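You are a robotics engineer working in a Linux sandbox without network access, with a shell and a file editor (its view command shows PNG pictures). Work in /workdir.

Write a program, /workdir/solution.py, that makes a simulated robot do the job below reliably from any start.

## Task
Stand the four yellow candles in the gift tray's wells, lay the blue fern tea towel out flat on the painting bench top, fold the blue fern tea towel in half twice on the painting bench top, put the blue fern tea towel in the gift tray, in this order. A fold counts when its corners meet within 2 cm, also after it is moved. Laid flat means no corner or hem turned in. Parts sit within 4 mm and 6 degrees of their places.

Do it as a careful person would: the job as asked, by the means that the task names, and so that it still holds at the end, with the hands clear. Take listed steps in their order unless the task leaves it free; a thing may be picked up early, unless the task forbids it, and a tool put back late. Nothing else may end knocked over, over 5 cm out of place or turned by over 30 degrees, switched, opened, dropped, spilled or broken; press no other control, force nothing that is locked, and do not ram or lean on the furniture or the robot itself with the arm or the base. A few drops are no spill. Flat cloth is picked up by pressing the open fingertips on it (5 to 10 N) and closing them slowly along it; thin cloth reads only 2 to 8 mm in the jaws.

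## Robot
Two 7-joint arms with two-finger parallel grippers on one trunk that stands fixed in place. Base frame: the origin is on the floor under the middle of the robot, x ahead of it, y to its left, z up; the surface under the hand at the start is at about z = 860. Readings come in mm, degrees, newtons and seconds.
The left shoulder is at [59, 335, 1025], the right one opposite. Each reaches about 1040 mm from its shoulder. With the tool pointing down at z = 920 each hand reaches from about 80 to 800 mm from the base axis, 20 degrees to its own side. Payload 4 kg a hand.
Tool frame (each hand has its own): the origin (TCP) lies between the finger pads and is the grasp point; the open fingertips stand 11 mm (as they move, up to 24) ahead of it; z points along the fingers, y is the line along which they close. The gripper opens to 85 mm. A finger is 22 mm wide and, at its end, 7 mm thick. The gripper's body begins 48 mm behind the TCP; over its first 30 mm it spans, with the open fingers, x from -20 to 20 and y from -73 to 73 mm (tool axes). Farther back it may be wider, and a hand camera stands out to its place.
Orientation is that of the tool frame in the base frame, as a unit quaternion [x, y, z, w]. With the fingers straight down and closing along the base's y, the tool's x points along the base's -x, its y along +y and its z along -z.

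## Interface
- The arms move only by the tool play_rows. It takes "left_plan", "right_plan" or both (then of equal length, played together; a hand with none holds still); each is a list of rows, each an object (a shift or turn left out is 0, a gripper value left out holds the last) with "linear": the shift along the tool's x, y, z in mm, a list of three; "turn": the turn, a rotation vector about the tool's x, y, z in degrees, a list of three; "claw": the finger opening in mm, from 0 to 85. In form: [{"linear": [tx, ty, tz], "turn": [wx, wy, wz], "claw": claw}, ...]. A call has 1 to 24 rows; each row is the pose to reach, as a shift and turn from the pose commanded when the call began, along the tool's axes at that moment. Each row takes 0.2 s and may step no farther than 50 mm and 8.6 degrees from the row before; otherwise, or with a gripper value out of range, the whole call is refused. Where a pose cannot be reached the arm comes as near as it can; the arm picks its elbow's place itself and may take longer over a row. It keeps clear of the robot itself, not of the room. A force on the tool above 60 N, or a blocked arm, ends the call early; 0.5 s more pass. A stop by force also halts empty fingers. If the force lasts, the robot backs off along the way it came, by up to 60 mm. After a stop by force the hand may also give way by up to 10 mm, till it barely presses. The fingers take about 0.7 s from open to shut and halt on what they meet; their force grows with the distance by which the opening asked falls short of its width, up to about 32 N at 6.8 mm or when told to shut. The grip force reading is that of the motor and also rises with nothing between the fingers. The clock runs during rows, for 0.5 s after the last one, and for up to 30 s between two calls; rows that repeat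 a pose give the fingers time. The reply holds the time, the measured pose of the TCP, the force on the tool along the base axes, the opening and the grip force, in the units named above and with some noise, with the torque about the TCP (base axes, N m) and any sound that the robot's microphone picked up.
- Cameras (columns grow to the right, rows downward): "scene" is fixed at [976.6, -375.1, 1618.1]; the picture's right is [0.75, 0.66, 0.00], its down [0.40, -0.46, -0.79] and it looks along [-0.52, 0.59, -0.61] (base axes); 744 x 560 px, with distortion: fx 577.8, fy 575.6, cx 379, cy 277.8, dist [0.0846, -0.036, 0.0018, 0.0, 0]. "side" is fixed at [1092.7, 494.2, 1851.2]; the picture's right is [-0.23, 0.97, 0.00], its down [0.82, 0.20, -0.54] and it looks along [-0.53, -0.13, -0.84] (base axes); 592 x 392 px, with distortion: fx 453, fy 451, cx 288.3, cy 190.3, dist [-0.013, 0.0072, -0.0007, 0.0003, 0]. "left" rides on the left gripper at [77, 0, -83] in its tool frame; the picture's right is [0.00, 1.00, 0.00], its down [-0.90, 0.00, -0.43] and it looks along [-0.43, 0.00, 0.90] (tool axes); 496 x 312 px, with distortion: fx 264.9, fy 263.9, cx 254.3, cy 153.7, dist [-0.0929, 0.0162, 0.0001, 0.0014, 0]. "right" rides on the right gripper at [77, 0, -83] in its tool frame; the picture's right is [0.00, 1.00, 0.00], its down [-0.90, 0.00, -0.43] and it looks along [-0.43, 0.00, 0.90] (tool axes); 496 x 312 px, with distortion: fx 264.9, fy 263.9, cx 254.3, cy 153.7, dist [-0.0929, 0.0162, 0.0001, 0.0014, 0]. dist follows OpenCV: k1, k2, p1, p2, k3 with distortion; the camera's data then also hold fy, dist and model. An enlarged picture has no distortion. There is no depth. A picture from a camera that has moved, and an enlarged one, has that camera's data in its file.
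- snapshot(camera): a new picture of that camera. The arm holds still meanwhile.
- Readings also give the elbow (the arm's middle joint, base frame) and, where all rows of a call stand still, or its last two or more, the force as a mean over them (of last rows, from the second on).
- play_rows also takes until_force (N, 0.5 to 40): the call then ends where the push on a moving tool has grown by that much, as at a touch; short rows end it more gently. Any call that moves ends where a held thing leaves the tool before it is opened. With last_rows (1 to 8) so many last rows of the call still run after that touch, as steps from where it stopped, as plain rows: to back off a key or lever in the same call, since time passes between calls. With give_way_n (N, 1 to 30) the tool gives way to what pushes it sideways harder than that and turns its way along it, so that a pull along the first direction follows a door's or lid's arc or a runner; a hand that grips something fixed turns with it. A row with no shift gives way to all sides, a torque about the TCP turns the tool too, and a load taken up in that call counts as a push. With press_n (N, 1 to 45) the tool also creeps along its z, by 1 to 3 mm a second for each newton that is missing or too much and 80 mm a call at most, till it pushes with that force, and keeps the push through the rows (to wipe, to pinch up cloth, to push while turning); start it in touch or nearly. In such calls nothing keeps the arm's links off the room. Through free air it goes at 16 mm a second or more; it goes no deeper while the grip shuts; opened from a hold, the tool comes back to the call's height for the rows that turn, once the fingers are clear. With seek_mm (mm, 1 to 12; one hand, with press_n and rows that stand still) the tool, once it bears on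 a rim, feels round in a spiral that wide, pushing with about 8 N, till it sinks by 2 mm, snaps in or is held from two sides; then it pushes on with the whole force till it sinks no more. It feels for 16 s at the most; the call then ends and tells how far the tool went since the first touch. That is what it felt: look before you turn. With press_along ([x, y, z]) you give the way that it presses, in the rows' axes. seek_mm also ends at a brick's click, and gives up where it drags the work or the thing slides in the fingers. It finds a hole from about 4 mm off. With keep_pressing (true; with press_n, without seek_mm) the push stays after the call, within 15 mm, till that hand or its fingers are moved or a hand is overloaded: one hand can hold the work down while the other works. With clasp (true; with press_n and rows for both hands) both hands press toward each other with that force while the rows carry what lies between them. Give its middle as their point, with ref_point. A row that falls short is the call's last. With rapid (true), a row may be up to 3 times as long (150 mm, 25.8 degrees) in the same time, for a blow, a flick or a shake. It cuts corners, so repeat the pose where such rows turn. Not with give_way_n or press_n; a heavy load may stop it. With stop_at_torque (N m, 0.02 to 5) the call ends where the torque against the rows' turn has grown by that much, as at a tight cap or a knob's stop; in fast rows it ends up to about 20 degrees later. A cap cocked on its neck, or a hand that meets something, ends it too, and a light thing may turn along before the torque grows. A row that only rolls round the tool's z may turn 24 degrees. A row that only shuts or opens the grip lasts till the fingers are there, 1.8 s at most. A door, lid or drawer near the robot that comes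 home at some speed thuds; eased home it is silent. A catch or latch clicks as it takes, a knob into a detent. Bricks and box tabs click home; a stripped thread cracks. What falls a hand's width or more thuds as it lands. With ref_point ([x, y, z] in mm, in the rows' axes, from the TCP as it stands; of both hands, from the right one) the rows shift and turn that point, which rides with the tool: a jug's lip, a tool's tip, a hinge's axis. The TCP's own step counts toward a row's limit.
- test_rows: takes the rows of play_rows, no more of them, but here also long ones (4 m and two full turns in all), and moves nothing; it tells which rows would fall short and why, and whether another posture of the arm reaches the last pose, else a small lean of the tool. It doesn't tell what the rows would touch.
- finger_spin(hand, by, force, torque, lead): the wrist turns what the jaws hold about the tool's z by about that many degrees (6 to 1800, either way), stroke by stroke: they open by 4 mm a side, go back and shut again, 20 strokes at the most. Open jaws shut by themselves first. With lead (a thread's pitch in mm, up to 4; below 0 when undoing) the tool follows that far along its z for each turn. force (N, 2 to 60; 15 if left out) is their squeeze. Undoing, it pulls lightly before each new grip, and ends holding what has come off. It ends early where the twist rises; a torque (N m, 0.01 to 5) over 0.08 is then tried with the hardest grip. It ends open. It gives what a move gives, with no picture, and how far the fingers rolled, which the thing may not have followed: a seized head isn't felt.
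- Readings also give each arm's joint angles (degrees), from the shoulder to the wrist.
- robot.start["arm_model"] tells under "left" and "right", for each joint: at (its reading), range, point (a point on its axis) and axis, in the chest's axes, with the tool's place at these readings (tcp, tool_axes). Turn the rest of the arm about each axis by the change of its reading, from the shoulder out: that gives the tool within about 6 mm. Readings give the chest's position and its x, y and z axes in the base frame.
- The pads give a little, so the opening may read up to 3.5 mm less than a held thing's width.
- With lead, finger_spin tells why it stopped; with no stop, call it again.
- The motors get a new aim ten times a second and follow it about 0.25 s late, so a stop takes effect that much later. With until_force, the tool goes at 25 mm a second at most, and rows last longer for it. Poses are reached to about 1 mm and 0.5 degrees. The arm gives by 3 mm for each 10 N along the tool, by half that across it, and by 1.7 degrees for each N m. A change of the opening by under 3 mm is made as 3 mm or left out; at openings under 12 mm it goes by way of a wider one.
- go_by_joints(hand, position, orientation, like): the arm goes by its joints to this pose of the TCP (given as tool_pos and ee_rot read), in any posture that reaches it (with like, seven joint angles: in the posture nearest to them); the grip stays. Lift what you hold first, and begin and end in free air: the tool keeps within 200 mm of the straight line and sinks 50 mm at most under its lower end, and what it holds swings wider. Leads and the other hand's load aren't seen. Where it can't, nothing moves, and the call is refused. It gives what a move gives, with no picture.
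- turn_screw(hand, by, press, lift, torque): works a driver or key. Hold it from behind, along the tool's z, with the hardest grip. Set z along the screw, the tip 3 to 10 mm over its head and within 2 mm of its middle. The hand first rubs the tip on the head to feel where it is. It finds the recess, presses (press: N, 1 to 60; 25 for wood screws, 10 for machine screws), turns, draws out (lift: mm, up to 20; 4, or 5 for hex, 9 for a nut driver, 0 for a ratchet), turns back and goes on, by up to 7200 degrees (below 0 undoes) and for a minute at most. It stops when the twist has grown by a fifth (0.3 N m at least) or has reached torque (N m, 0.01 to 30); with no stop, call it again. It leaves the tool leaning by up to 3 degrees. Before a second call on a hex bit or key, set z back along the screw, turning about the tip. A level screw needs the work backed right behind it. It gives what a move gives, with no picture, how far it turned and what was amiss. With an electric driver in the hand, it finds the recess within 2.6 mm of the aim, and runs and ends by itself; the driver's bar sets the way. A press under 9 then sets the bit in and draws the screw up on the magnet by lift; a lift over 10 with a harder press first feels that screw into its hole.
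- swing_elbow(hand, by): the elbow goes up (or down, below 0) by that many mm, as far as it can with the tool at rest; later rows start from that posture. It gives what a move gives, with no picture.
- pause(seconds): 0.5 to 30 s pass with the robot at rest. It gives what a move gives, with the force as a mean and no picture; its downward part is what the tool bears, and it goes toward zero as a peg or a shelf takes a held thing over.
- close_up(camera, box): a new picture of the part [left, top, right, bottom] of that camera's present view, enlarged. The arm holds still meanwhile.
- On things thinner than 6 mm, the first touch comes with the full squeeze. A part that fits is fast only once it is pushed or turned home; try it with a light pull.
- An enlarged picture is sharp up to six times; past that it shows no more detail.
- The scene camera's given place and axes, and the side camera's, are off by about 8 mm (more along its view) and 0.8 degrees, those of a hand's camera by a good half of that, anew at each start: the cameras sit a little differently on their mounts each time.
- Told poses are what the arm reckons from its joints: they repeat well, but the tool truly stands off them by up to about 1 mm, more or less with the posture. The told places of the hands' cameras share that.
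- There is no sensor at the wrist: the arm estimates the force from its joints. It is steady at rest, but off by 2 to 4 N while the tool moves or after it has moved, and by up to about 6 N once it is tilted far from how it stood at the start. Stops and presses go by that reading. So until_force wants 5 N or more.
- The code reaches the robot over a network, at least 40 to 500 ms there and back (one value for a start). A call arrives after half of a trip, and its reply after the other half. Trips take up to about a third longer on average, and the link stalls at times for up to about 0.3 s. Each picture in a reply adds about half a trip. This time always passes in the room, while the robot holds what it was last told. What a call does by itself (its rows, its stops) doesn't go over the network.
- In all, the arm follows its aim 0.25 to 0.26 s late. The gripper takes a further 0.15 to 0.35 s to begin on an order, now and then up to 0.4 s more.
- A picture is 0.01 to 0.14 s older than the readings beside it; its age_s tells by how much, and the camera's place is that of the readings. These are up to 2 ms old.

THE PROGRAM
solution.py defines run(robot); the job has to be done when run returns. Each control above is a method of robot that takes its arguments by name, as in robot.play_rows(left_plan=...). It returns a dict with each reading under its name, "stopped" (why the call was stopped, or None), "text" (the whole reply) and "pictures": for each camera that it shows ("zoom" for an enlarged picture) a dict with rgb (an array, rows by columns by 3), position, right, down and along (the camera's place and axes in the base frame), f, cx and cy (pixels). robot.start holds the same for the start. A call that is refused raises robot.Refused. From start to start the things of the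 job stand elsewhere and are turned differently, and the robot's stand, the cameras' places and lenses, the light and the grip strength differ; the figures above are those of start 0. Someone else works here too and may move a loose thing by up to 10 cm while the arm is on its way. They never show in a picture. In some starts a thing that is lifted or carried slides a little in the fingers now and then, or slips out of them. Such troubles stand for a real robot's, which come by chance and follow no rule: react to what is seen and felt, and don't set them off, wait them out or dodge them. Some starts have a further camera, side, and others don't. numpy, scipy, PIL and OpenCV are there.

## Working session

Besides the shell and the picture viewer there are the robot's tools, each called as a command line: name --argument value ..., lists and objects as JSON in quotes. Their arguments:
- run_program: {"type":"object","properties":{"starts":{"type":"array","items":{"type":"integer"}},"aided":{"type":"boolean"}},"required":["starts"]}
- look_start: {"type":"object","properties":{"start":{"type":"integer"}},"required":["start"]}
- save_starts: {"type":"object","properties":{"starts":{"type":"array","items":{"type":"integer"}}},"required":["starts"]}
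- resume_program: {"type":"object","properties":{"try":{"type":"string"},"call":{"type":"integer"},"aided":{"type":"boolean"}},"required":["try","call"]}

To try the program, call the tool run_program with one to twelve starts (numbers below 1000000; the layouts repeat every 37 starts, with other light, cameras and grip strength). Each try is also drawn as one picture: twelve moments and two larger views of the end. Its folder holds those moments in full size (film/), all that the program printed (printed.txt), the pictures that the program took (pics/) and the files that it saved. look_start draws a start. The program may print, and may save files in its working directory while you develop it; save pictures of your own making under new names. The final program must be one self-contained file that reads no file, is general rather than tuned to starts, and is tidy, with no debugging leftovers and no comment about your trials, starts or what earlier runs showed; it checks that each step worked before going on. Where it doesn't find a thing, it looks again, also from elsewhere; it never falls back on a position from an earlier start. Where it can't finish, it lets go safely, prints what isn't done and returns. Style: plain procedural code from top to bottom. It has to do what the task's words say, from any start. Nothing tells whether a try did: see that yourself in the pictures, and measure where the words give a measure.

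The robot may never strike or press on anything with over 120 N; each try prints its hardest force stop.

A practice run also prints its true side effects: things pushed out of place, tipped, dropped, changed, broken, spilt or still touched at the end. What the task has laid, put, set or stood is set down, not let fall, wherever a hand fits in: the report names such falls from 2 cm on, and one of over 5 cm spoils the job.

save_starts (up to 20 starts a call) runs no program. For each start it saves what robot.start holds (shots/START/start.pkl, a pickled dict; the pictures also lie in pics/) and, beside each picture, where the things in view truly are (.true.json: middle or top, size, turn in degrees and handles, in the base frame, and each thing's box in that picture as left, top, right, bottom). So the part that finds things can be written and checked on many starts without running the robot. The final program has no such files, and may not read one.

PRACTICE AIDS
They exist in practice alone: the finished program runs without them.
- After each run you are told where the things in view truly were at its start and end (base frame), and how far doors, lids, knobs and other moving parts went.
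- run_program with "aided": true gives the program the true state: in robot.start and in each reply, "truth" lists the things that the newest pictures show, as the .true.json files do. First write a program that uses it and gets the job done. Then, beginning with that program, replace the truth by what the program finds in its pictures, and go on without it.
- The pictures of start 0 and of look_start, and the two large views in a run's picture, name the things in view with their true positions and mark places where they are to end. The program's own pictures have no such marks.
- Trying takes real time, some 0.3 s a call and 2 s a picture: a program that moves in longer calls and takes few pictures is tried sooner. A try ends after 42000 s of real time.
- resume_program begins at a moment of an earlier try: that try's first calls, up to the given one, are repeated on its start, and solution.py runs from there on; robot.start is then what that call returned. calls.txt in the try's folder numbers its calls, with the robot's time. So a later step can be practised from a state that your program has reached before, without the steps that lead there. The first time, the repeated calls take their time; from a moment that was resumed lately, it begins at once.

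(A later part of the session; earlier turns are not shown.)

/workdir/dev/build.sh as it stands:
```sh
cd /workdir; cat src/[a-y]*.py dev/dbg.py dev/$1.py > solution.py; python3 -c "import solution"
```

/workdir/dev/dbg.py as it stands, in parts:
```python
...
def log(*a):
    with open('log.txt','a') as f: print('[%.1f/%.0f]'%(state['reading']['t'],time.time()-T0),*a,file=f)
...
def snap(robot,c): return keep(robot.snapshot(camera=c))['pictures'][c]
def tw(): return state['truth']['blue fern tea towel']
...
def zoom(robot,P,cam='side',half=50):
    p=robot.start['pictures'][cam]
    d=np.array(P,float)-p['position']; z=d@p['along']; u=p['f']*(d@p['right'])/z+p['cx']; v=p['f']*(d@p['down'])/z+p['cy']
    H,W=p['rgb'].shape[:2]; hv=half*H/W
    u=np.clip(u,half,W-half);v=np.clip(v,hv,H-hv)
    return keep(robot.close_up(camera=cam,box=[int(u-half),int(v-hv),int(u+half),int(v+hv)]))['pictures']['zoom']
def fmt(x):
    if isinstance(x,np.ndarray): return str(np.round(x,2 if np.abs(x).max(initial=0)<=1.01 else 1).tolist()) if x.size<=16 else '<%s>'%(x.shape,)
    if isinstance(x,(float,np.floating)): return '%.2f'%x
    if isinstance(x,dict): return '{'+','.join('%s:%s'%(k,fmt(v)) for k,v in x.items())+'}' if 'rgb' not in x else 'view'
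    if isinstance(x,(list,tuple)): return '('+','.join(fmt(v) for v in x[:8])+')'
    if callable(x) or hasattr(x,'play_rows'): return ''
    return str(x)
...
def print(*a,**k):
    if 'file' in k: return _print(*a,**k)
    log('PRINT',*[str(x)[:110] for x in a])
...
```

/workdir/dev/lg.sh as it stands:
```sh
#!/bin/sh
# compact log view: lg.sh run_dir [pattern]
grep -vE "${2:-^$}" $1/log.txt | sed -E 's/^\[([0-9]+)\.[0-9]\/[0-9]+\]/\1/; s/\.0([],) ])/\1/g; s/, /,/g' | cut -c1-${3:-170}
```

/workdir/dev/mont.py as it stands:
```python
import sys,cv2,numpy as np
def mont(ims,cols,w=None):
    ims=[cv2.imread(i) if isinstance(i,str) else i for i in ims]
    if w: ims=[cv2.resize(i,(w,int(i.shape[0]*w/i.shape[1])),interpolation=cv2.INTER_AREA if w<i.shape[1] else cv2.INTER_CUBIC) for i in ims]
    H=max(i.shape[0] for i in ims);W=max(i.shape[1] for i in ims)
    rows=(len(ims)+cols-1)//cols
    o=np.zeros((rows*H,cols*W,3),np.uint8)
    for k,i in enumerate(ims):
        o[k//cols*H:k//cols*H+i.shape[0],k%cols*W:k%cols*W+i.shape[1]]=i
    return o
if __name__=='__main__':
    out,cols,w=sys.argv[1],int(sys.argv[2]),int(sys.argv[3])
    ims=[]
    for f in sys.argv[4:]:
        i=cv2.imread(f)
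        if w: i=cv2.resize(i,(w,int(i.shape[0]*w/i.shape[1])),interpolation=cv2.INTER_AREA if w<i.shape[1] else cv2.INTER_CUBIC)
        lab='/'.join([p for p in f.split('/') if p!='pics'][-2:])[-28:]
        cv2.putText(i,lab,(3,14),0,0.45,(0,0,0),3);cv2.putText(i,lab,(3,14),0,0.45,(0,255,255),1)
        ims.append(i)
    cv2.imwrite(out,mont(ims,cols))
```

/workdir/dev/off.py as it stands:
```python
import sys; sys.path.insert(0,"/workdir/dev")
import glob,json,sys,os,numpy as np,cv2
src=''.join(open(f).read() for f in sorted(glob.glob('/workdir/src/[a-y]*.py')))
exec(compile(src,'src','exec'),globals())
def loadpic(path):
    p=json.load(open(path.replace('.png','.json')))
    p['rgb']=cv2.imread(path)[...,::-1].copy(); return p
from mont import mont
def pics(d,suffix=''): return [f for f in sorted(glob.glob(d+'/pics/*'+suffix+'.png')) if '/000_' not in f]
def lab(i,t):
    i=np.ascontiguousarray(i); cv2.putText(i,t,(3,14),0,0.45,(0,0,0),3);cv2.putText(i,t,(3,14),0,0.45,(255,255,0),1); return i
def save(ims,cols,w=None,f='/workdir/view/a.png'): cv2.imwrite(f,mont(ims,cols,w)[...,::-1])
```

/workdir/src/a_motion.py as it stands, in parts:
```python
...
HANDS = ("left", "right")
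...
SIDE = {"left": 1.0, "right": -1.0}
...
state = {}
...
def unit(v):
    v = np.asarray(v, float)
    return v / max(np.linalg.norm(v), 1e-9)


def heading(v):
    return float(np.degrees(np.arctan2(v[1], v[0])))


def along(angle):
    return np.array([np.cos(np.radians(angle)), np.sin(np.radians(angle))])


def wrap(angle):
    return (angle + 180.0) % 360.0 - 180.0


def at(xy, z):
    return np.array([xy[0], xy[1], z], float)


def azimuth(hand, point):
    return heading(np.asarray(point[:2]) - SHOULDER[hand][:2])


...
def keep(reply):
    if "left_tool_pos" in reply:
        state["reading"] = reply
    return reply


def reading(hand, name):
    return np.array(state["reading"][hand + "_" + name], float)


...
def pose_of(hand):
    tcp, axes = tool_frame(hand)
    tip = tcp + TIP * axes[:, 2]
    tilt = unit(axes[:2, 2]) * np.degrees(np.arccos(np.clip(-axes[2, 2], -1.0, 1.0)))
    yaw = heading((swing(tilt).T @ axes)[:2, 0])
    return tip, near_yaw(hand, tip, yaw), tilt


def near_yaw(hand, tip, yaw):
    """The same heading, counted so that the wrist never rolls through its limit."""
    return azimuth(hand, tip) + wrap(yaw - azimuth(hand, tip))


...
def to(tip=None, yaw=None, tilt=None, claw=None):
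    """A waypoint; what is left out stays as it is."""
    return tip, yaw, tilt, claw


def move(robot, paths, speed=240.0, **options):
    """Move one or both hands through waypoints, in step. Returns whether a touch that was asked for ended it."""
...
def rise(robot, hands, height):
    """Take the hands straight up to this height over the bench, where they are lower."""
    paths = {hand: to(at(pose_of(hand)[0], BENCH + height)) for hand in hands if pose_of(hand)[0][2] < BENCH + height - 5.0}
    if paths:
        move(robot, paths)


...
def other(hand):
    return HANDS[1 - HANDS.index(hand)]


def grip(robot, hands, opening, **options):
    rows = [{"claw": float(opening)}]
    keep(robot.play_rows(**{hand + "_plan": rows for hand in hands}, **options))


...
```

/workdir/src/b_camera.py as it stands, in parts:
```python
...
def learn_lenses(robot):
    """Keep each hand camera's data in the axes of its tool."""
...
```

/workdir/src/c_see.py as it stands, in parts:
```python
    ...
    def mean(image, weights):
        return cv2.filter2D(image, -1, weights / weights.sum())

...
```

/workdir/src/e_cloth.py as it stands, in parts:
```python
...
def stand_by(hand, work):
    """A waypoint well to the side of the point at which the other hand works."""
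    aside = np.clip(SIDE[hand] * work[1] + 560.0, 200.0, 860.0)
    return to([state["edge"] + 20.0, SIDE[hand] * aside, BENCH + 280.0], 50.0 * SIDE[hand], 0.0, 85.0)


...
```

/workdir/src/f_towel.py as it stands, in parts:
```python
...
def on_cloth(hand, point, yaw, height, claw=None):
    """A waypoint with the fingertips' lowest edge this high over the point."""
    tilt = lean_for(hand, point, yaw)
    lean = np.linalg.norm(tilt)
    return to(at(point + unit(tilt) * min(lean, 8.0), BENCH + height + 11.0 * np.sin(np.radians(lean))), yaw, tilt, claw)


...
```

```bash
mkdir -p /workdir/dev; cd /workdir; cat > dev/xlib.py <<'EOF'
import fcntl,os
def pop():
    with open('/workdir/dev/queue.txt','r+') as f:
        fcntl.flock(f,fcntl.LOCK_EX); L=f.read().strip().split('\n'); f.seek(0); f.truncate(); f.write('\n'.join(L[1:])+'\n')
    return L[0]
def gs(tag,hs): log(tag,*['%s z%.1f F%.0f gap %.1f gf %.0f'%(h[0],pose_of(h)[0][2]-860,reading(h,'force')[2],reading(h,'finger_gap'),reading(h,'grasp_force')) for h in hs])
def resume(robot):
    keep(robot.start)
    robot.start.setdefault('pictures',{})
    for c in ('left','right','scene'): robot.start['pictures'][c]=snap(robot,c)
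    learn_lenses(robot); state['edge']=tb()[0]-440; state['finger row']={h:190 for h in HANDS}
def tb(): return state['truth']['painting bench top_top']['top']
def Q(robot):
    snap(robot,'scene'); return np.array(tw()['own_corners'],float)
def xpinch(robot,holds,opening=40.,press=7.,steps=1,cant=0.,wait=3,look=True):
    # holds: hand -> (point, inward way)
    hs=list(holds); rise(robot,HANDS,90.)
    def wp(h,z,claw=None):
        p,w=holds[h]; yaw=min((near_yaw(h,p,heading(w)+s) for s in (90,-90)),key=lambda y:abs(wrap(y-90*SIDE[h])) if len(hs)>1 else abs(y-azimuth(h,p)))
        tip,yaw,tilt,claw=on_cloth(h,p,yaw,z,claw); return to(tip,yaw,tilt+cant*w,claw)
    move(robot,{h:wp(h,100.,opening) if h in holds else stand_by(h,holds[other(h)][0]) for h in HANDS})
    move(robot,{h:[wp(h,25.),wp(h,3.+LAY)] for h in hs})
    rows=[{}]*wait+[{'claw':float(c)} for c in np.linspace(opening,0,steps+1)[1:]]
    keep(robot.play_rows(**{h+'_plan':rows for h in hs},press_n=press)); gs('  shut',hs)
LAY=0.
def up(robot,hs,z): move(robot,{h:to(at(pose_of(h)[0],860+z)) for h in hs},speed=150.)
def run(robot):
    line=pop(); resume(robot); log('EXP',line)
    try: exec(line,globals(),{'robot':robot})
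    except (Setback,GiveUp) as e: print(e)
EOF
cat > dev/x1.py <<'EOF'
exec(open('/workdir/dev/xlib.py').read())
def flat(robot,opening,inset,side=14.,**k):
    for pair in ((1,2),(0,3)):
        q=Q(robot); holds={}
        for i in pair:
            h='left' if q[i,1]>q[:,1].mean() else 'right'
            long=unit(q[3-i,:2]-q[i,:2]); short=unit(q[i^1,:2]-q[i,:2])
            holds[h]=(q[i,:2]+inset*short+side*long,short)
        xpinch(robot,holds,opening,**k); q2=Q(robot); log('  shift',fmt((q2-q).round()))
        zoom(robot,at(holds['right'][0],865),'scene',40)
        up(robot,HANDS,25); gs('  up',HANDS); up(robot,HANDS,5); grip(robot,HANDS,opening+10); up(robot,HANDS,90)
        zoom(robot,at(holds['right'][0],865),'scene',40); q2=Q(robot); log('  left',fmt((q2-q).round()),tw()['top_z'])
def two(robot,opening,inset,**k):
    global LAY; LAY=2.
    for s in (-1,1):
        q=Q(robot); e=q[q[:,1].argsort()]; w=unit(e[2:,:2].mean(0)-e[:2,:2].mean(0)); n=along(heading(w)+90)
        e=e[:2] if s<0 else e[2:]; p=e[:,:2].mean(0)+62*n+-s*inset*w; h='right' if s<0 else 'left'
        xpinch(robot,{h:(p,-s*w)},opening,**k); q2=Q(robot); log('  shift',fmt((q2-q).round()))
        zoom(robot,at(p,865),'scene',60)
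        up(robot,[h],60); gs('  up',[h]);  q2=Q(robot); log('  shift',fmt((q2-q).round())); zoom(robot,at(p,895),'scene',60)
        up(robot,[h],6); grip(robot,[h],opening+10); up(robot,[h],90)
EOF
cat > dev/queue.txt <<'EOF'
flat(robot,28,18)
two(robot,40,26,press=9.)
EOF
sh dev/build.sh x1; python3 - <<'EOF'
import json
print(json.load(open('/workdir/shots/17/pics/000_scene.true.json')) if False else '')
EOF
ls shots/17 shots/17/pics 2>/dev/null | head; grep -o '"name": "painting bench top"[^}]*' shots/17/*/*scene*.true.json | head -2
```

```text
shots/17:
pics
start.pkl

shots/17/pics:
000_left.json
000_left.png
000_left.true.json
000_right.json
000_right.png
"name": "painting bench top", "top": [790.0, 300.0, 860.0], "size": [1880.0, 860.0], "yaw": -90.0
```

resume_program --try "014_start25" --call 51 --aided true

```text
start 25: the program ran to its end; ended at 101 s after 10 calls; force stops 0; side effects: fern towel is still touched; picture: runs/015_start25/film.png
truly, at the start (base frame, mm): beeswax votive middle [450.0, 81.0, 898.0], turned -102.0 degrees; beeswax votive middle [512.0, 95.0, 898.0], turned -90.0 degrees; beeswax votive middle [577.0, 95.0, 898.0], turned -90.0 degrees; beeswax votive middle [631.0, 66.0, 898.0], turned 94.0 degrees; blue fern tea towel middle [535.0, -472.0, 878.0], its own corners [[451.0, -566.0, 861.0], [570.0, -540.0, 861.0], [621.0, -490.0, 896.0], [523.0, -390.0, 861.0]], 28% lying open; painting bench top top [840.0, 150.0, 860.0], turned -90.0 degrees; gift tray top [545.0, 297.0, 872.0], turned -90.0 degrees; gift parts board middle [545.0, 230.0, 864.0], turned -90.0 degrees; gift tray middle [545.0, 270.0, 881.0], turned -90.0 degrees
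truly, at the end (base frame, mm): beeswax votive middle [450.0, 81.0, 898.0], turned -102.0 degrees; beeswax votive middle [512.0, 95.0, 898.0], turned -90.0 degrees; beeswax votive middle [577.0, 95.0, 898.0], turned -90.0 degrees; beeswax votive middle [631.0, 66.0, 898.0], turned 94.0 degrees; blue fern tea towel middle [545.0, -140.0, 863.0], its own corners [[679.0, -322.0, 864.0], [443.0, -319.0, 871.0], [412.0, 40.0, 861.0], [661.0, 52.0, 863.0]], 97% lying open; painting bench top top [840.0, 150.0, 860.0], turned -90.0 degrees; gift tray top [545.0, 297.0, 872.0], turned -90.0 degrees; gift parts board middle [545.0, 230.0, 864.0], turned -90.0 degrees; gift tray middle [545.0, 270.0, 881.0], turned -90.0 degrees; glass muller middle [830.0, -350.0, 910.0], turned 90.0 degrees; wooden palette middle [780.0, -530.0, 862.0], turned -86.0 degrees
truly, parts that move: painting bench top far right drawer slides from 0 (shut) to 601 (open) mm: 0 at the start, 0 to 0 on the way, 0 at the end; painting bench bottom far right drawer slides from 0 (shut) to 601 (open) mm: 0 at the start, 0 to 0 on the way, 0 at the end; painting bench top right drawer slides from 0 (shut) to 601 (open) mm: 0 at the start, 0 to 0 on the way, 0 at the end; painting bench bottom right drawer slides from 0 (shut) to 601 (open) mm: 0 at the start, 0 to 0 on the way, 0 at the end
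```

resume_program --try "014_start17" --call 71 --aided true

```text
start 17: the program ran to its end; ended at 213 s after 27 calls; force stops 0; side effects: none; picture: runs/016_start17/film.png
truly, at the start (base frame, mm): beeswax votive middle [397.0, 245.0, 898.0], turned -90.0 degrees; beeswax votive middle [462.0, 245.0, 898.0], turned -90.0 degrees; beeswax votive middle [527.0, 245.0, 898.0], turned -90.0 degrees; beeswax votive middle [619.0, 235.0, 898.0], turned -69.0 degrees; blue fern tea towel middle [480.0, -288.0, 878.0], its own corners [[382.0, -388.0, 863.0], [506.0, -340.0, 861.0], [607.0, -287.0, 866.0], [476.0, -215.0, 861.0]], 28% lying open; painting bench top top [790.0, 300.0, 860.0], turned -90.0 degrees; gift tray top [495.0, 447.0, 872.0], turned -90.0 degrees; gift parts board middle [495.0, 380.0, 864.0], turned -90.0 degrees; gift tray middle [495.0, 420.0, 881.0], turned -90.0 degrees
truly, at the end (base frame, mm): beeswax votive middle [397.0, 245.0, 898.0], turned -90.0 degrees; beeswax votive middle [462.0, 245.0, 898.0], turned -90.0 degrees; beeswax votive middle [527.0, 245.0, 898.0], turned -90.0 degrees; beeswax votive middle [619.0, 235.0, 898.0], turned -69.0 degrees; blue fern tea towel middle [559.0, -2.0, 864.0], its own corners [[622.0, -181.0, 867.0], [622.0, -184.0, 861.0], [610.0, 181.0, 861.0], [601.0, 180.0, 863.0]], 50% lying open; painting bench top top [790.0, 300.0, 860.0], turned -90.0 degrees; gift tray top [495.0, 447.0, 872.0], turned -90.0 degrees; gift parts board middle [495.0, 380.0, 864.0], turned -90.0 degrees; gift tray middle [495.0, 420.0, 881.0], turned -90.0 degrees; rinsing jar middle [940.0, 80.0, 910.0], turned 90.0 degrees; glass muller middle [780.0, -200.0, 910.0], turned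 90.0 degrees; wide priming brush middle [761.0, 500.0, 866.0], turned -92.0 degrees
truly, parts that move: painting bench top far right drawer slides from 0 (shut) to 601 (open) mm: 0 at the start, 0 to 0 on the way, 0 at the end; painting bench top right drawer slides from 0 (shut) to 601 (open) mm: 0 at the start, 0 to 0 on the way, 0 at the end; painting bench bottom far right drawer slides from 0 (shut) to 601 (open) mm: 0 at the start, 0 to 0 on the way, 0 at the end; painting bench bottom right drawer slides from 0 (shut) to 601 (open) mm: 0 at the start, 0 to 0 on the way, 0 at the end
```

```bash
cd /workdir; for r in 015_start25 016_start17; do dev/lg.sh runs/$r; ls runs/$r/pics | grep png | tr '\n' ' '; done; cat > dev/z.py <<'EOF'
exec(open('/workdir/dev/off.py').read())
ims=[lab(cv2.imread(f)[...,::-1].copy(),f.split('/')[-3][:3]+' '+f.split('/')[-1][:3]) for d in sys.argv[1:] for f in pics(d,'_zoom')]
save(ims,int(os.environ.get('N',4)),int(os.environ.get('W',380)))
EOF
python3 dev/z.py runs/015_start25 runs/016_start17
```

```text
87 EXP flat(robot,28,18)
99   shut r z1.5 F7 gap 2.3 gf 6 l z1.2 F7 gap 0 gf 19
99   shift [[-9,-4,2],[13,3,-1],[15,3,-3],[-9,2,-1]]
100 STOP stopped in row 1 (left hand): the held thing left the tool; the commanded pose is now the 
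100 PRINT stopped in row 1 (left hand): the held thing left the tool; the commanded pose is now the measured one
066_zoom.png 067_left.png 068_right.png 069_scene.png 070_scene.png 076_scene.png 077_zoom.png 165 EXP two(robot,40,26,press=9.)
180   shut r z2.9 F9 gap 3.5 gf 10
180   shift [[-17,-14,3],[-2,23,4],[0,-13,0],[-1,-13,0]]
183   up r z52.8 F-3 gap 2.4 gf 6
183   shift [[-18,-11,53],[8,-14,3],[2,-22,0],[2,-24,0]]
203   shut l z2.1 F9 gap 4.8 gf 4
203   shift [[2,13,3],[-3,10,0],[-4,1,3],[-15,4,11]]
206   up l z54.8 F0 gap 1.9 gf 30
206   shift [[7,22,3],[-3,14,-1],[5,18,1],[-12,1,58]]
094_zoom.png 095_left.png 096_right.png 097_scene.png 098_scene.png 103_scene.png 104_zoom.png 106_scene.png 107_zoom.png 111_scene.png 116_scene.png 117_zoom.png 119_scene.png 120_zoom.png 
```

View /workdir/view/a.png

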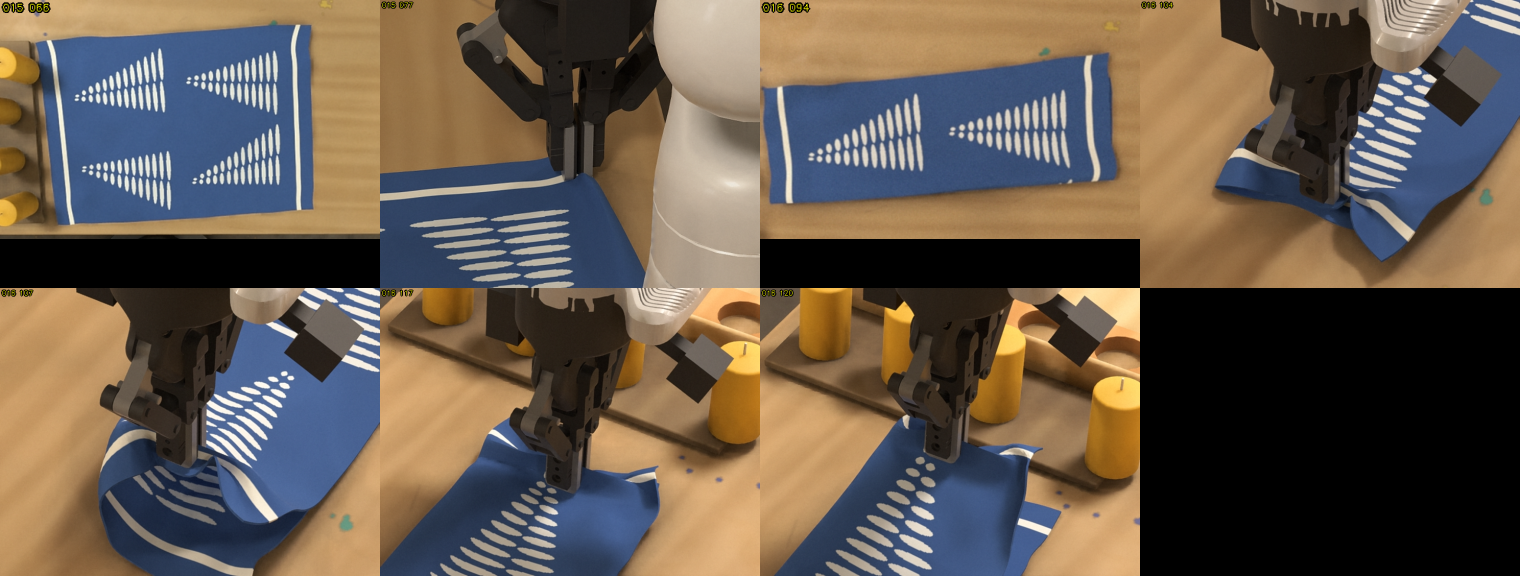

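```bash
cd /workdir; cat >> dev/x1.py <<'EOF'
def rows(robot,h,cl,tag,**k):
    keep(robot.play_rows(**{h+'_plan':[{'claw':float(c)} for c in cl]},**k)); gs('  '+tag+str(cl),[h])
def two2(robot,specs,n0=62):
    global LAY; LAY=2.
    for s,(opening,inset,k,after) in zip((-1,1),specs):
        q=Q(robot); e=q[q[:,1].argsort()]; w=unit(e[2:,:2].mean(0)-e[:2,:2].mean(0)); n=along(heading(w)+90)
        e=e[:2] if s<0 else e[2:]; p=e[:,:2].mean(0)+n0*n+-s*inset*w; h='right' if s<0 else 'left'
        xpinch(robot,{h:(p,-s*w)},opening,**k)
        for cl,kk in after: rows(robot,h,cl,'re',**kk)
        try: up(robot,[h],70)
        except Setback: pass
        gs('  up',[h]);  q2=Q(robot); log('  shift',fmt((q2-q).round())); zoom(robot,at(p,895),'scene',60)
        if s<0: up(robot,[h],6); grip(robot,[h],opening+10); up(robot,[h],90)
EOF
cat > dev/queue.txt <<'EOF'
two2(robot,[(40,26,dict(press=9.),[([10,0],dict(press_n=5.))]),(40,26,dict(press=9.),[([2],{}),([0],{}),([7],{}),([0],{})])])
two2(robot,[(64,38,dict(press=9.),[]),(64,38,dict(press=7.,steps=8),[])])
two2(robot,[(50,14,dict(press=7.,cant=4.),[]),(50,14,dict(press=10.,cant=0.),[])])
EOF
sh dev/build.sh x1
```

```text
(no output)
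```

resume_program --try "014_start17" --call 71 --aided true

```text
start 17: the program ran to its end; ended at 218 s after 25 calls; force stops 0; side effects: fern towel is still touched; picture: runs/017_start17/film.png
truly, at the start (base frame, mm): beeswax votive middle [397.0, 245.0, 898.0], turned -90.0 degrees; beeswax votive middle [462.0, 245.0, 898.0], turned -90.0 degrees; beeswax votive middle [527.0, 245.0, 898.0], turned -90.0 degrees; beeswax votive middle [619.0, 235.0, 898.0], turned -69.0 degrees; blue fern tea towel middle [480.0, -288.0, 878.0], its own corners [[382.0, -388.0, 863.0], [506.0, -340.0, 861.0], [607.0, -287.0, 866.0], [476.0, -215.0, 861.0]], 28% lying open; painting bench top top [790.0, 300.0, 860.0], turned -90.0 degrees; gift tray top [495.0, 447.0, 872.0], turned -90.0 degrees; gift parts board middle [495.0, 380.0, 864.0], turned -90.0 degrees; gift tray middle [495.0, 420.0, 881.0], turned -90.0 degrees
truly, at the end (base frame, mm): beeswax votive middle [397.0, 245.0, 898.0], turned -90.0 degrees; beeswax votive middle [462.0, 245.0, 898.0], turned -90.0 degrees; beeswax votive middle [527.0, 245.0, 898.0], turned -90.0 degrees; beeswax votive middle [619.0, 235.0, 898.0], turned -69.0 degrees; blue fern tea towel middle [561.0, -8.0, 874.0], its own corners [[639.0, -167.0, 871.0], [617.0, -193.0, 866.0], [608.0, 174.0, 862.0], [597.0, 161.0, 925.0]], 47% lying open; painting bench top top [790.0, 300.0, 860.0], turned -90.0 degrees; gift tray top [495.0, 447.0, 872.0], turned -90.0 degrees; gift parts board middle [495.0, 380.0, 864.0], turned -90.0 degrees; gift tray middle [495.0, 420.0, 881.0], turned -90.0 degrees; rinsing jar middle [940.0, 80.0, 910.0], turned 90.0 degrees; glass muller middle [780.0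, -200.0, 910.0], turned 90.0 degrees; wide priming brush middle [761.0, 500.0, 866.0], turned -92.0 degrees
```

resume_program --try "014_start17" --call 71 --aided true

```text
start 17: the program ran to its end; ended at 201 s after 20 calls; force stops 0; side effects: fern towel is still touched; picture: runs/018_start17/film.png
truly, at the start (base frame, mm): beeswax votive middle [397.0, 245.0, 898.0], turned -90.0 degrees; beeswax votive middle [462.0, 245.0, 898.0], turned -90.0 degrees; beeswax votive middle [527.0, 245.0, 898.0], turned -90.0 degrees; beeswax votive middle [619.0, 235.0, 898.0], turned -69.0 degrees; blue fern tea towel middle [480.0, -288.0, 878.0], its own corners [[382.0, -388.0, 863.0], [506.0, -340.0, 861.0], [607.0, -287.0, 866.0], [476.0, -215.0, 861.0]], 28% lying open; painting bench top top [790.0, 300.0, 860.0], turned -90.0 degrees; gift tray top [495.0, 447.0, 872.0], turned -90.0 degrees; gift parts board middle [495.0, 380.0, 864.0], turned -90.0 degrees; gift tray middle [495.0, 420.0, 881.0], turned -90.0 degrees
truly, at the end (base frame, mm): beeswax votive middle [397.0, 245.0, 898.0], turned -90.0 degrees; beeswax votive middle [462.0, 245.0, 898.0], turned -90.0 degrees; beeswax votive middle [527.0, 245.0, 898.0], turned -90.0 degrees; beeswax votive middle [619.0, 235.0, 898.0], turned -69.0 degrees; blue fern tea towel middle [559.0, -11.0, 882.0], its own corners [[617.0, -118.0, 871.0], [622.0, -190.0, 866.0], [600.0, 132.0, 910.0], [598.0, 138.0, 947.0]], 42% lying open; painting bench top top [790.0, 300.0, 860.0], turned -90.0 degrees; gift tray top [495.0, 447.0, 872.0], turned -90.0 degrees; gift parts board middle [495.0, 380.0, 864.0], turned -90.0 degrees; gift tray middle [495.0, 420.0, 881.0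], turned -90.0 degrees; glass muller middle [780.0, -200.0, 910.0], turned 90.0 degrees; rinsing jar middle [940.0, 80.0, 910.0], turned 90.0 degrees; wide priming brush middle [761.0, 500.0, 866.0], turned -92.0 degrees
```

resume_program --try "014_start17" --call 71 --aided true

```text
start 17: the program ran to its end; ended at 198 s after 20 calls; force stops 0; side effects: fern towel is still touched; picture: runs/019_start17/film.png
truly, at the start (base frame, mm): beeswax votive middle [397.0, 245.0, 898.0], turned -90.0 degrees; beeswax votive middle [462.0, 245.0, 898.0], turned -90.0 degrees; beeswax votive middle [527.0, 245.0, 898.0], turned -90.0 degrees; beeswax votive middle [619.0, 235.0, 898.0], turned -69.0 degrees; blue fern tea towel middle [480.0, -288.0, 878.0], its own corners [[382.0, -388.0, 863.0], [506.0, -340.0, 861.0], [607.0, -287.0, 866.0], [476.0, -215.0, 861.0]], 28% lying open; painting bench top top [790.0, 300.0, 860.0], turned -90.0 degrees; gift tray top [495.0, 447.0, 872.0], turned -90.0 degrees; gift parts board middle [495.0, 380.0, 864.0], turned -90.0 degrees; gift tray middle [495.0, 420.0, 881.0], turned -90.0 degrees
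truly, at the end (base frame, mm): beeswax votive middle [397.0, 245.0, 898.0], turned -90.0 degrees; beeswax votive middle [462.0, 245.0, 898.0], turned -90.0 degrees; beeswax votive middle [527.0, 245.0, 898.0], turned -90.0 degrees; beeswax votive middle [619.0, 235.0, 898.0], turned -69.0 degrees; blue fern tea towel middle [553.0, 7.0, 879.0], its own corners [[629.0, -168.0, 872.0], [611.0, -173.0, 864.0], [589.0, 167.0, 922.0], [596.0, 168.0, 931.0]], 45% lying open; painting bench top top [790.0, 300.0, 860.0], turned -90.0 degrees; gift tray top [495.0, 447.0, 872.0], turned -90.0 degrees; gift parts board middle [495.0, 380.0, 864.0], turned -90.0 degrees; gift tray middle [495.0, 420.0, 881.0], turned -90.0 degrees; rinsing jar middle [940.0, 80.0, 910.0], turned 90.0 degrees; wide priming brush middle [761.0, 500.0, 866.0], turned -92.0 degrees; glass muller middle [780.0, -200.0, 910.0], turned 90.0 degrees
```

```bash
cd /workdir; for r in 017 018 019; do dev/lg.sh runs/${r}_start17; done; sed -i 's/for f in pics(d,._zoom.)\]/for f in pics(d,"_zoom")[int(os.environ.get("A",1)):]]/' dev/z.py; N=3 W=460 python3 dev/z.py runs/01[789]_start17
```

```text
165 EXP two2(robot,[(40,26,dict(press=9.),[([10,0],dict(press_n=5.))]),(40,26,dict(press=9.),[([2],{}),([0],{}),([7],{}),([0],{})])])
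179   shut r z2.9 F9 gap 3.5 gf 10
186   re[10,0] r z3.2 F4 gap 2.4 gf 12
187   up r z67.5 F-2 gap 2.4 gf 13
187   shift [[-10,-9,45],[4,-19,8],[0,-26,0],[1,-31,-1]]
207   shut l z2 F10 gap 3.5 gf 4
209   re[2] l z2.3 F2 gap 2.9 gf 3
211   re[0] l z2.8 F1 gap 1.9 gf 30
212   re[7] l z2.6 F2 gap 6.7 gf 1
214   re[0] l z2.4 F2 gap 2.4 gf 27
216   up l z64.2 F-0 gap 2.4 gf 26
216   shift [[-2,0,-2],[-5,10,-1],[5,15,1],[-13,4,65]]
165 EXP two2(robot,[(64,38,dict(press=9.),[]),(64,38,dict(press=7.,steps=8),[])])
177   shut r z2.9 F10 gap 10.9 gf 28
179   up r z63.4 F-2 gap 10.4 gf 27
179   shift [[-31,38,12],[2,-14,2],[0,-29,0],[0,-30,0]]
197   shut l z2.1 F7 gap 4 gf 30
199   up l z66.6 F-1 gap 4 gf 30
199   shift [[-3,14,-2],[-4,13,1],[-3,-24,49],[-12,-20,85]]
165 EXP two2(robot,[(50,14,dict(press=7.,cant=4.),[]),(50,14,dict(press=10.,cant=0.),[])])
175   shut r z2.2 F7 gap 2.4 gf 30
177   up r z65.1 F-2 gap 2.4 gf 30
177   shift [[-18,27,89],[-15,21,84],[-4,-26,0],[-4,-27,0]]
194   shut l z1.6 F11 gap 4.5 gf 9
196   up l z63.4 F-0 gap 4.5 gf 9
196   shift [[2,35,-8],[3,36,-1],[-10,8,61],[-10,7,69]]
```

View /workdir/view/a.png

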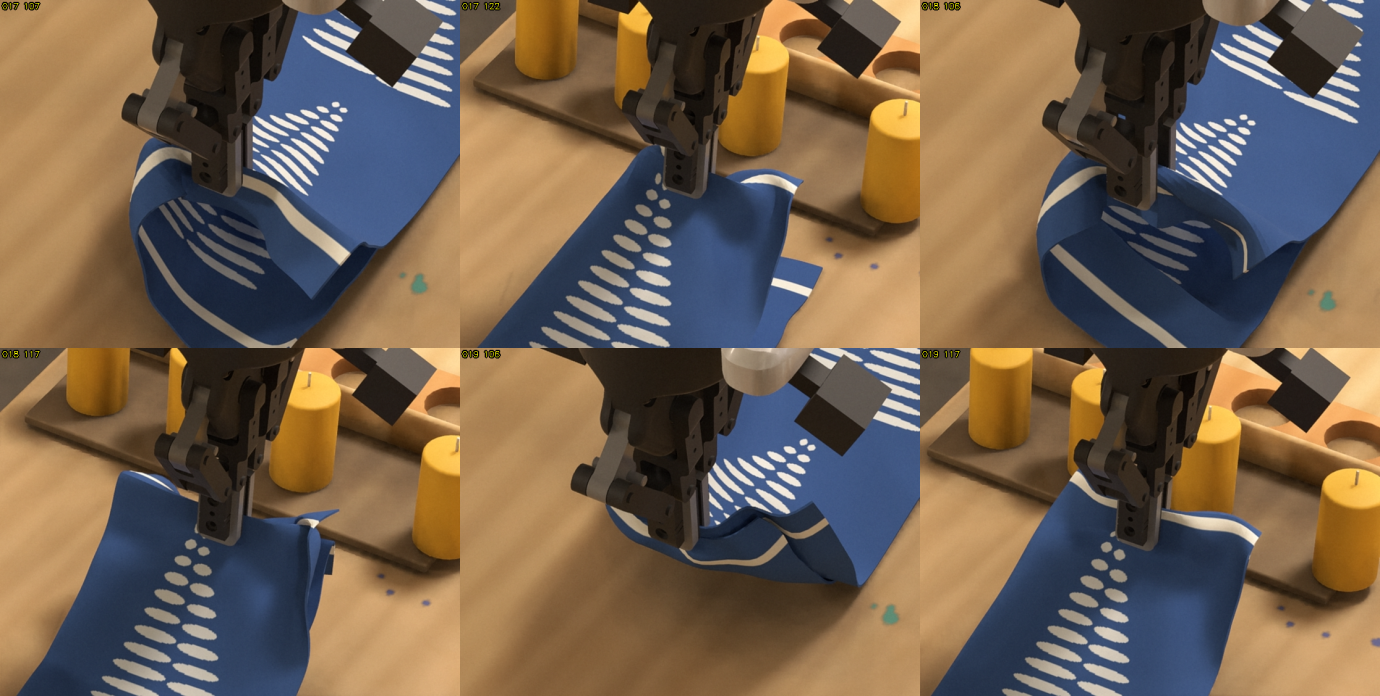

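```bash
cd /workdir; cat >> dev/x1.py <<'EOF'
def flat2(robot,specs):
    for pair,(opening,inset,side,k) in zip(((1,2),(0,3)),specs):
        q=Q(robot); holds={}
        for i in pair:
            h='left' if q[i,1]>q[:,1].mean() else 'right'
            long=unit(q[3-i,:2]-q[i,:2]); short=unit(q[i^1,:2]-q[i,:2])
            holds[h]=(q[i,:2]+inset*short+side*long,short)
        xpinch(robot,holds,opening,**k); q2=Q(robot); log('  shift',fmt((q2-q).round()))
        if pair==(1,2): zoom(robot,at(holds['right'][0],865),'scene',30)
        if pair==(1,2) and len(specs)>1: grip(robot,HANDS,opening+10); up(robot,HANDS,90)
EOF
cat > dev/queue.txt <<'EOF'
flat2(robot,[(40,8,14,dict(cant=2.5))]*2)
flat2(robot,[(50,14,14,dict(cant=2.,press=10.))]*2)
flat2(robot,[(40,8,14,dict(steps=5))]*2)
flat2(robot,[(50,14,35,dict(cant=5.))]*2)
EOF
sh dev/build.sh x1
```

```text
(no output)
```

resume_program --try "014_start25" --call 51 --aided true

```text
start 25: the program ran to its end; ended at 106 s after 16 calls; force stops 0; side effects: gt candle3 is still touched; fern towel is still touched; picture: runs/020_start25/film.png
truly, at the start (base frame, mm): beeswax votive middle [450.0, 81.0, 898.0], turned -102.0 degrees; beeswax votive middle [512.0, 95.0, 898.0], turned -90.0 degrees; beeswax votive middle [577.0, 95.0, 898.0], turned -90.0 degrees; beeswax votive middle [631.0, 66.0, 898.0], turned 94.0 degrees; blue fern tea towel middle [535.0, -472.0, 878.0], its own corners [[451.0, -566.0, 861.0], [570.0, -540.0, 861.0], [621.0, -490.0, 896.0], [523.0, -390.0, 861.0]], 28% lying open; painting bench top top [840.0, 150.0, 860.0], turned -90.0 degrees; gift tray top [545.0, 297.0, 872.0], turned -90.0 degrees; gift parts board middle [545.0, 230.0, 864.0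], turned -90.0 degrees; gift tray middle [545.0, 270.0, 881.0], turned -90.0 degrees
truly, at the end (base frame, mm): beeswax votive middle [450.0, 81.0, 898.0], turned -102.0 degrees; beeswax votive middle [512.0, 95.0, 898.0], turned -90.0 degrees; beeswax votive middle [577.0, 95.0, 898.0], turned -90.0 degrees; beeswax votive middle [636.0, 69.0, 898.0], turned 103.0 degrees; blue fern tea towel middle [547.0, -142.0, 862.0], its own corners [[667.0, -320.0, 861.0], [438.0, -338.0, 862.0], [409.0, 35.0, 861.0], [643.0, 48.0, 875.0]], 96% lying open; painting bench top top [840.0, 150.0, 860.0], turned -90.0 degrees; gift tray top [545.0, 297.0, 872.0], turned -90.0 degrees; glass muller middle [830.0, -350.0, 910.0], turned 90.0 degrees; gift parts board middle [545.0, 230.0, 864.0], turned -90.0 degrees; gift tray middle [545.0, 270.0, 881.0], turned -90.0 degrees; wooden palette middle [780.0, -530.0, 862.0], turned -86.0 degrees; wide priming brush middle [811.0, 350.0, 866.0], turned -92.0 degrees; glass mulling slab middle [1020.0, -350.0, 865.0], turned -90.0 degrees; rinsing jar middle [990.0, -70.0, 910.0], turned 90.0 degrees; open wax polish tin middle [1040.0, 60.0, 871.0], turned 90.0 degrees; blue handled flat brush middle [811.0, 421.0, 866.0], turned -87.0 degrees
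```

resume_program --try "014_start25" --call 51 --aided true

```text
start 25: the program ran to its end; ended at 108 s after 17 calls; force stops 0; side effects: fern towel is still touched; picture: runs/021_start25/film.png
truly, at the start (base frame, mm): beeswax votive middle [450.0, 81.0, 898.0], turned -102.0 degrees; beeswax votive middle [512.0, 95.0, 898.0], turned -90.0 degrees; beeswax votive middle [577.0, 95.0, 898.0], turned -90.0 degrees; beeswax votive middle [631.0, 66.0, 898.0], turned 94.0 degrees; blue fern tea towel middle [535.0, -472.0, 878.0], its own corners [[451.0, -566.0, 861.0], [570.0, -540.0, 861.0], [621.0, -490.0, 896.0], [523.0, -390.0, 861.0]], 28% lying open; painting bench top top [840.0, 150.0, 860.0], turned -90.0 degrees; gift tray top [545.0, 297.0, 872.0], turned -90.0 degrees; gift parts board middle [545.0, 230.0, 864.0], turned -90.0 degrees; gift tray middle [545.0, 270.0, 881.0], turned -90.0 degrees
truly, at the end (base frame, mm): beeswax votive middle [450.0, 81.0, 898.0], turned -102.0 degrees; beeswax votive middle [512.0, 95.0, 898.0], turned -90.0 degrees; beeswax votive middle [577.0, 95.0, 898.0], turned -90.0 degrees; beeswax votive middle [637.0, 69.0, 898.0], turned 106.0 degrees; blue fern tea towel middle [555.0, -140.0, 863.0], its own corners [[663.0, -318.0, 862.0], [447.0, -332.0, 861.0], [424.0, 41.0, 861.0], [641.0, 40.0, 889.0]], 91% lying open; painting bench top top [840.0, 150.0, 860.0], turned -90.0 degrees; gift tray top [545.0, 297.0, 872.0], turned -90.0 degrees; glass muller middle [830.0, -350.0, 910.0], turned 90.0 degrees; gift parts board middle [545.0, 230.0, 864.0], turned -90.0 degrees; gift tray middle [545.0, 270.0, 881.0], turned -90.0 degrees; wooden palette middle [780.0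, -530.0, 862.0], turned -86.0 degrees; wide priming brush middle [811.0, 350.0, 866.0], turned -92.0 degrees; glass mulling slab middle [1020.0, -350.0, 865.0], turned -90.0 degrees; rinsing jar middle [990.0, -70.0, 910.0], turned 90.0 degrees; open wax polish tin middle [1040.0, 60.0, 871.0], turned 90.0 degrees; blue handled flat brush middle [811.0, 421.0, 866.0], turned -87.0 degrees
```

resume_program --try "014_start25" --call 51 --aided true

```text
start 25: the program ran to its end; ended at 113 s after 16 calls; force stops 0; side effects: fern towel is still touched; picture: runs/022_start25/film.png
truly, at the start (base frame, mm): beeswax votive middle [450.0, 81.0, 898.0], turned -102.0 degrees; beeswax votive middle [512.0, 95.0, 898.0], turned -90.0 degrees; beeswax votive middle [577.0, 95.0, 898.0], turned -90.0 degrees; beeswax votive middle [631.0, 66.0, 898.0], turned 94.0 degrees; blue fern tea towel middle [535.0, -472.0, 878.0], its own corners [[451.0, -566.0, 861.0], [570.0, -540.0, 861.0], [621.0, -490.0, 896.0], [523.0, -390.0, 861.0]], 28% lying open; painting bench top top [840.0, 150.0, 860.0], turned -90.0 degrees; gift tray top [545.0, 297.0, 872.0], turned -90.0 degrees; gift parts board middle [545.0, 230.0, 864.0], turned -90.0 degrees; gift tray middle [545.0, 270.0, 881.0], turned -90.0 degrees
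truly, at the end (base frame, mm): beeswax votive middle [450.0, 81.0, 898.0], turned -102.0 degrees; beeswax votive middle [512.0, 95.0, 898.0], turned -90.0 degrees; beeswax votive middle [577.0, 95.0, 898.0], turned -90.0 degrees; beeswax votive middle [633.0, 70.0, 898.0], turned 95.0 degrees; blue fern tea towel middle [550.0, -141.0, 862.0], its own corners [[666.0, -320.0, 861.0], [440.0, -335.0, 862.0], [417.0, 40.0, 861.0], [642.0, 46.0, 873.0]], 94% lying open; painting bench top top [840.0, 150.0, 860.0], turned -90.0 degrees; gift tray top [545.0, 297.0, 872.0], turned -90.0 degrees; glass muller middle [830.0, -350.0, 910.0], turned 90.0 degrees; gift parts board middle [545.0, 230.0, 864.0], turned -90.0 degrees; gift tray middle [545.0, 270.0, 881.0], turned -90.0 degrees; wooden palette middle [780.0, -530.0, 862.0], turned -86.0 degrees; wide priming brush middle [811.0, 350.0, 866.0], turned -92.0 degrees; glass mulling slab middle [1020.0, -350.0, 865.0], turned -90.0 degrees; rinsing jar middle [990.0, -70.0, 910.0], turned 90.0 degrees; open wax polish tin middle [1040.0, 60.0, 871.0], turned 90.0 degrees; blue handled flat brush middle [811.0, 421.0, 866.0], turned -87.0 degrees
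```

resume_program --try "014_start25" --call 51 --aided true

```text
start 25: the program ran to its end; ended at 105 s after 16 calls; force stops 0; side effects: fern towel is still touched; picture: runs/023_start25/film.png
truly, at the start (base frame, mm): beeswax votive middle [450.0, 81.0, 898.0], turned -102.0 degrees; beeswax votive middle [512.0, 95.0, 898.0], turned -90.0 degrees; beeswax votive middle [577.0, 95.0, 898.0], turned -90.0 degrees; beeswax votive middle [631.0, 66.0, 898.0], turned 94.0 degrees; blue fern tea towel middle [535.0, -472.0, 878.0], its own corners [[451.0, -566.0, 861.0], [570.0, -540.0, 861.0], [621.0, -490.0, 896.0], [523.0, -390.0, 861.0]], 28% lying open; painting bench top top [840.0, 150.0, 860.0], turned -90.0 degrees; gift tray top [545.0, 297.0, 872.0], turned -90.0 degrees; gift parts board middle [545.0, 230.0, 864.0], turned -90.0 degrees; gift tray middle [545.0, 270.0, 881.0], turned -90.0 degrees
truly, at the end (base frame, mm): beeswax votive middle [450.0, 81.0, 898.0], turned -102.0 degrees; beeswax votive middle [512.0, 95.0, 898.0], turned -90.0 degrees; beeswax votive middle [577.0, 95.0, 898.0], turned -90.0 degrees; beeswax votive middle [631.0, 66.0, 898.0], turned 94.0 degrees; blue fern tea towel middle [564.0, -129.0, 862.0], its own corners [[689.0, -311.0, 876.0], [439.0, -315.0, 861.0], [442.0, 57.0, 864.0], [670.0, 45.0, 864.0]], 94% lying open; painting bench top top [840.0, 150.0, 860.0], turned -90.0 degrees; gift tray top [545.0, 297.0, 872.0], turned -90.0 degrees; glass muller middle [830.0, -350.0, 910.0], turned 90.0 degrees; gift parts board middle [545.0, 230.0, 864.0], turned -90.0 degrees; gift tray middle [545.0, 270.0, 881.0], turned -90.0 degrees; wooden palette middle [780.0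, -530.0, 862.0], turned -86.0 degrees; rinsing jar middle [990.0, -70.0, 910.0], turned 90.0 degrees; glass mulling slab middle [1020.0, -350.0, 865.0], turned -90.0 degrees; wide priming brush middle [811.0, 350.0, 866.0], turned -92.0 degrees; open wax polish tin middle [1040.0, 60.0, 871.0], turned 90.0 degrees; open blue paint tin middle [1040.0, 170.0, 871.0], turned 90.0 degrees
```

```bash
cd /workdir; for r in 020 021 022 023; do dev/lg.sh runs/${r}_start25; done; N=4 W=380 python3 dev/z.py runs/02[0123]_start25
```

```text
87 EXP flat2(robot,[(40,8,14,dict(cant=2.5))]*2)
95   shut r z1.2 F7 gap 0 gf 19 l z1.3 F7 gap 2.3 gf 24
95   shift [[-16,-5,2],[11,3,0],[9,-1,-3],[-17,-1,0]]
105   shut r z1.3 F8 gap 1.6 gf 24 l z1.1 F7 gap 2.1 gf 24
105   shift [[-7,0,-3],[13,-6,0],[5,-1,0],[-7,-5,12]]
87 EXP flat2(robot,[(50,14,14,dict(cant=2.,press=10.))]*2)
96   shut r z1.1 F10 gap 2.9 gf 23 l z1 F11 gap 2.3 gf 24
96   shift [[-16,-5,1],[16,4,1],[15,-1,-1],[-16,0,0]]
108   shut r z1.3 F10 gap 2.9 gf 24 l z1.2 F10 gap 3.6 gf 24
108   shift [[-12,2,-1],[11,-2,-1],[13,2,0],[-12,-13,26]]
87 EXP flat2(robot,[(40,8,14,dict(steps=5))]*2)
97   shut r z1.4 F7 gap 1.6 gf 23 l z1.3 F7 gap 2.3 gf 23
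97   shift [[-17,-6,2],[9,3,1],[9,1,-3],[-17,-1,0]]
113   shut r z1.5 F7 gap 2.1 gf 15 l z1.5 F6 gap 6 gf 4
113   shift [[-7,2,-2],[16,-4,-1],[10,1,0],[-9,-7,10]]
87 EXP flat2(robot,[(50,14,35,dict(cant=5.))]*2)
96   shut r z1.1 F6 gap 0 gf 18 l z1.2 F7 gap 0 gf 16
96   shift [[0,0,0],[12,1,0],[12,1,-2],[0,0,0]]
105   shut r z0.9 F8 gap 2.1 gf 22 l z1.1 F7 gap 2.1 gf 24
105   shift [[-3,4,14],[-2,12,0],[22,18,-3],[2,-9,0]]
```

```bash
cd /workdir
python3 - <<'EOF'
import json,glob
r=[]
for s in range(37):
    for f in glob.glob('/workdir/shots/%d/pics/000_scene.true.json'%s):
        t=json.load(open(f)); t=t if isinstance(t,list) else t.get('things',t)
        r+=[(s,x['top'][0],x['top'][1]) for x in t if x['name']=='painting bench top' and 'top' in x]
print(sorted([(int(y),int(x),s) for s,x,y in r]))
EOF
grep -h "SHORT" -A3 runs/014_start11/log.txt | head -2 | cut -c1-100; tail -3 runs/014_start11/calls.txt; ls runs/014_start11
```

```text
[(-100, 790, 1), (-50, 840, 3), (100, 790, 16), (150, 790, 10), (150, 840, 25), (150, 890, 22), (150, 890, 27), (200, 740, 28), (200, 790, 2), (200, 840, 13), (200, 890, 7), (200, 890, 8), (200, 890, 19), (250, 740, 12), (250, 740, 18), (250, 790, 6), (250, 840, 23), (250, 840, 24), (250, 840, 34), (250, 890, 5), (300, 790, 11), (300, 790, 17), (300, 790, 29), (300, 790, 35), (300, 790, 36), (300, 840, 9), (350, 840, 14), (350, 840, 20), (350, 840, 32), (350, 840, 33), (400, 790, 21), (400, 790, 30), (500, 790, 15), (650, 740, 0), (650, 740, 26), (650, 740, 31), (700, 790, 4)]
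[51.4/121] SHORT {right:([400.8, -80.8, 1344.7],0.00,[24.5, 4.9],85.00),left:((368.08,521.82,1140.00
[51.4/121]    | l [368.1, 521.2, 1139.9] F[-0.1, -1.4, 1.3] gap 84.7 gf 0.1 | r [422.3, -80.5, 1311.
21 48.9 s play_rows
22 49.3 s snapshot
23 51.4 s play_rows
calls.txt
film
film.png
log.txt
pics
printed.txt
solution.py
```

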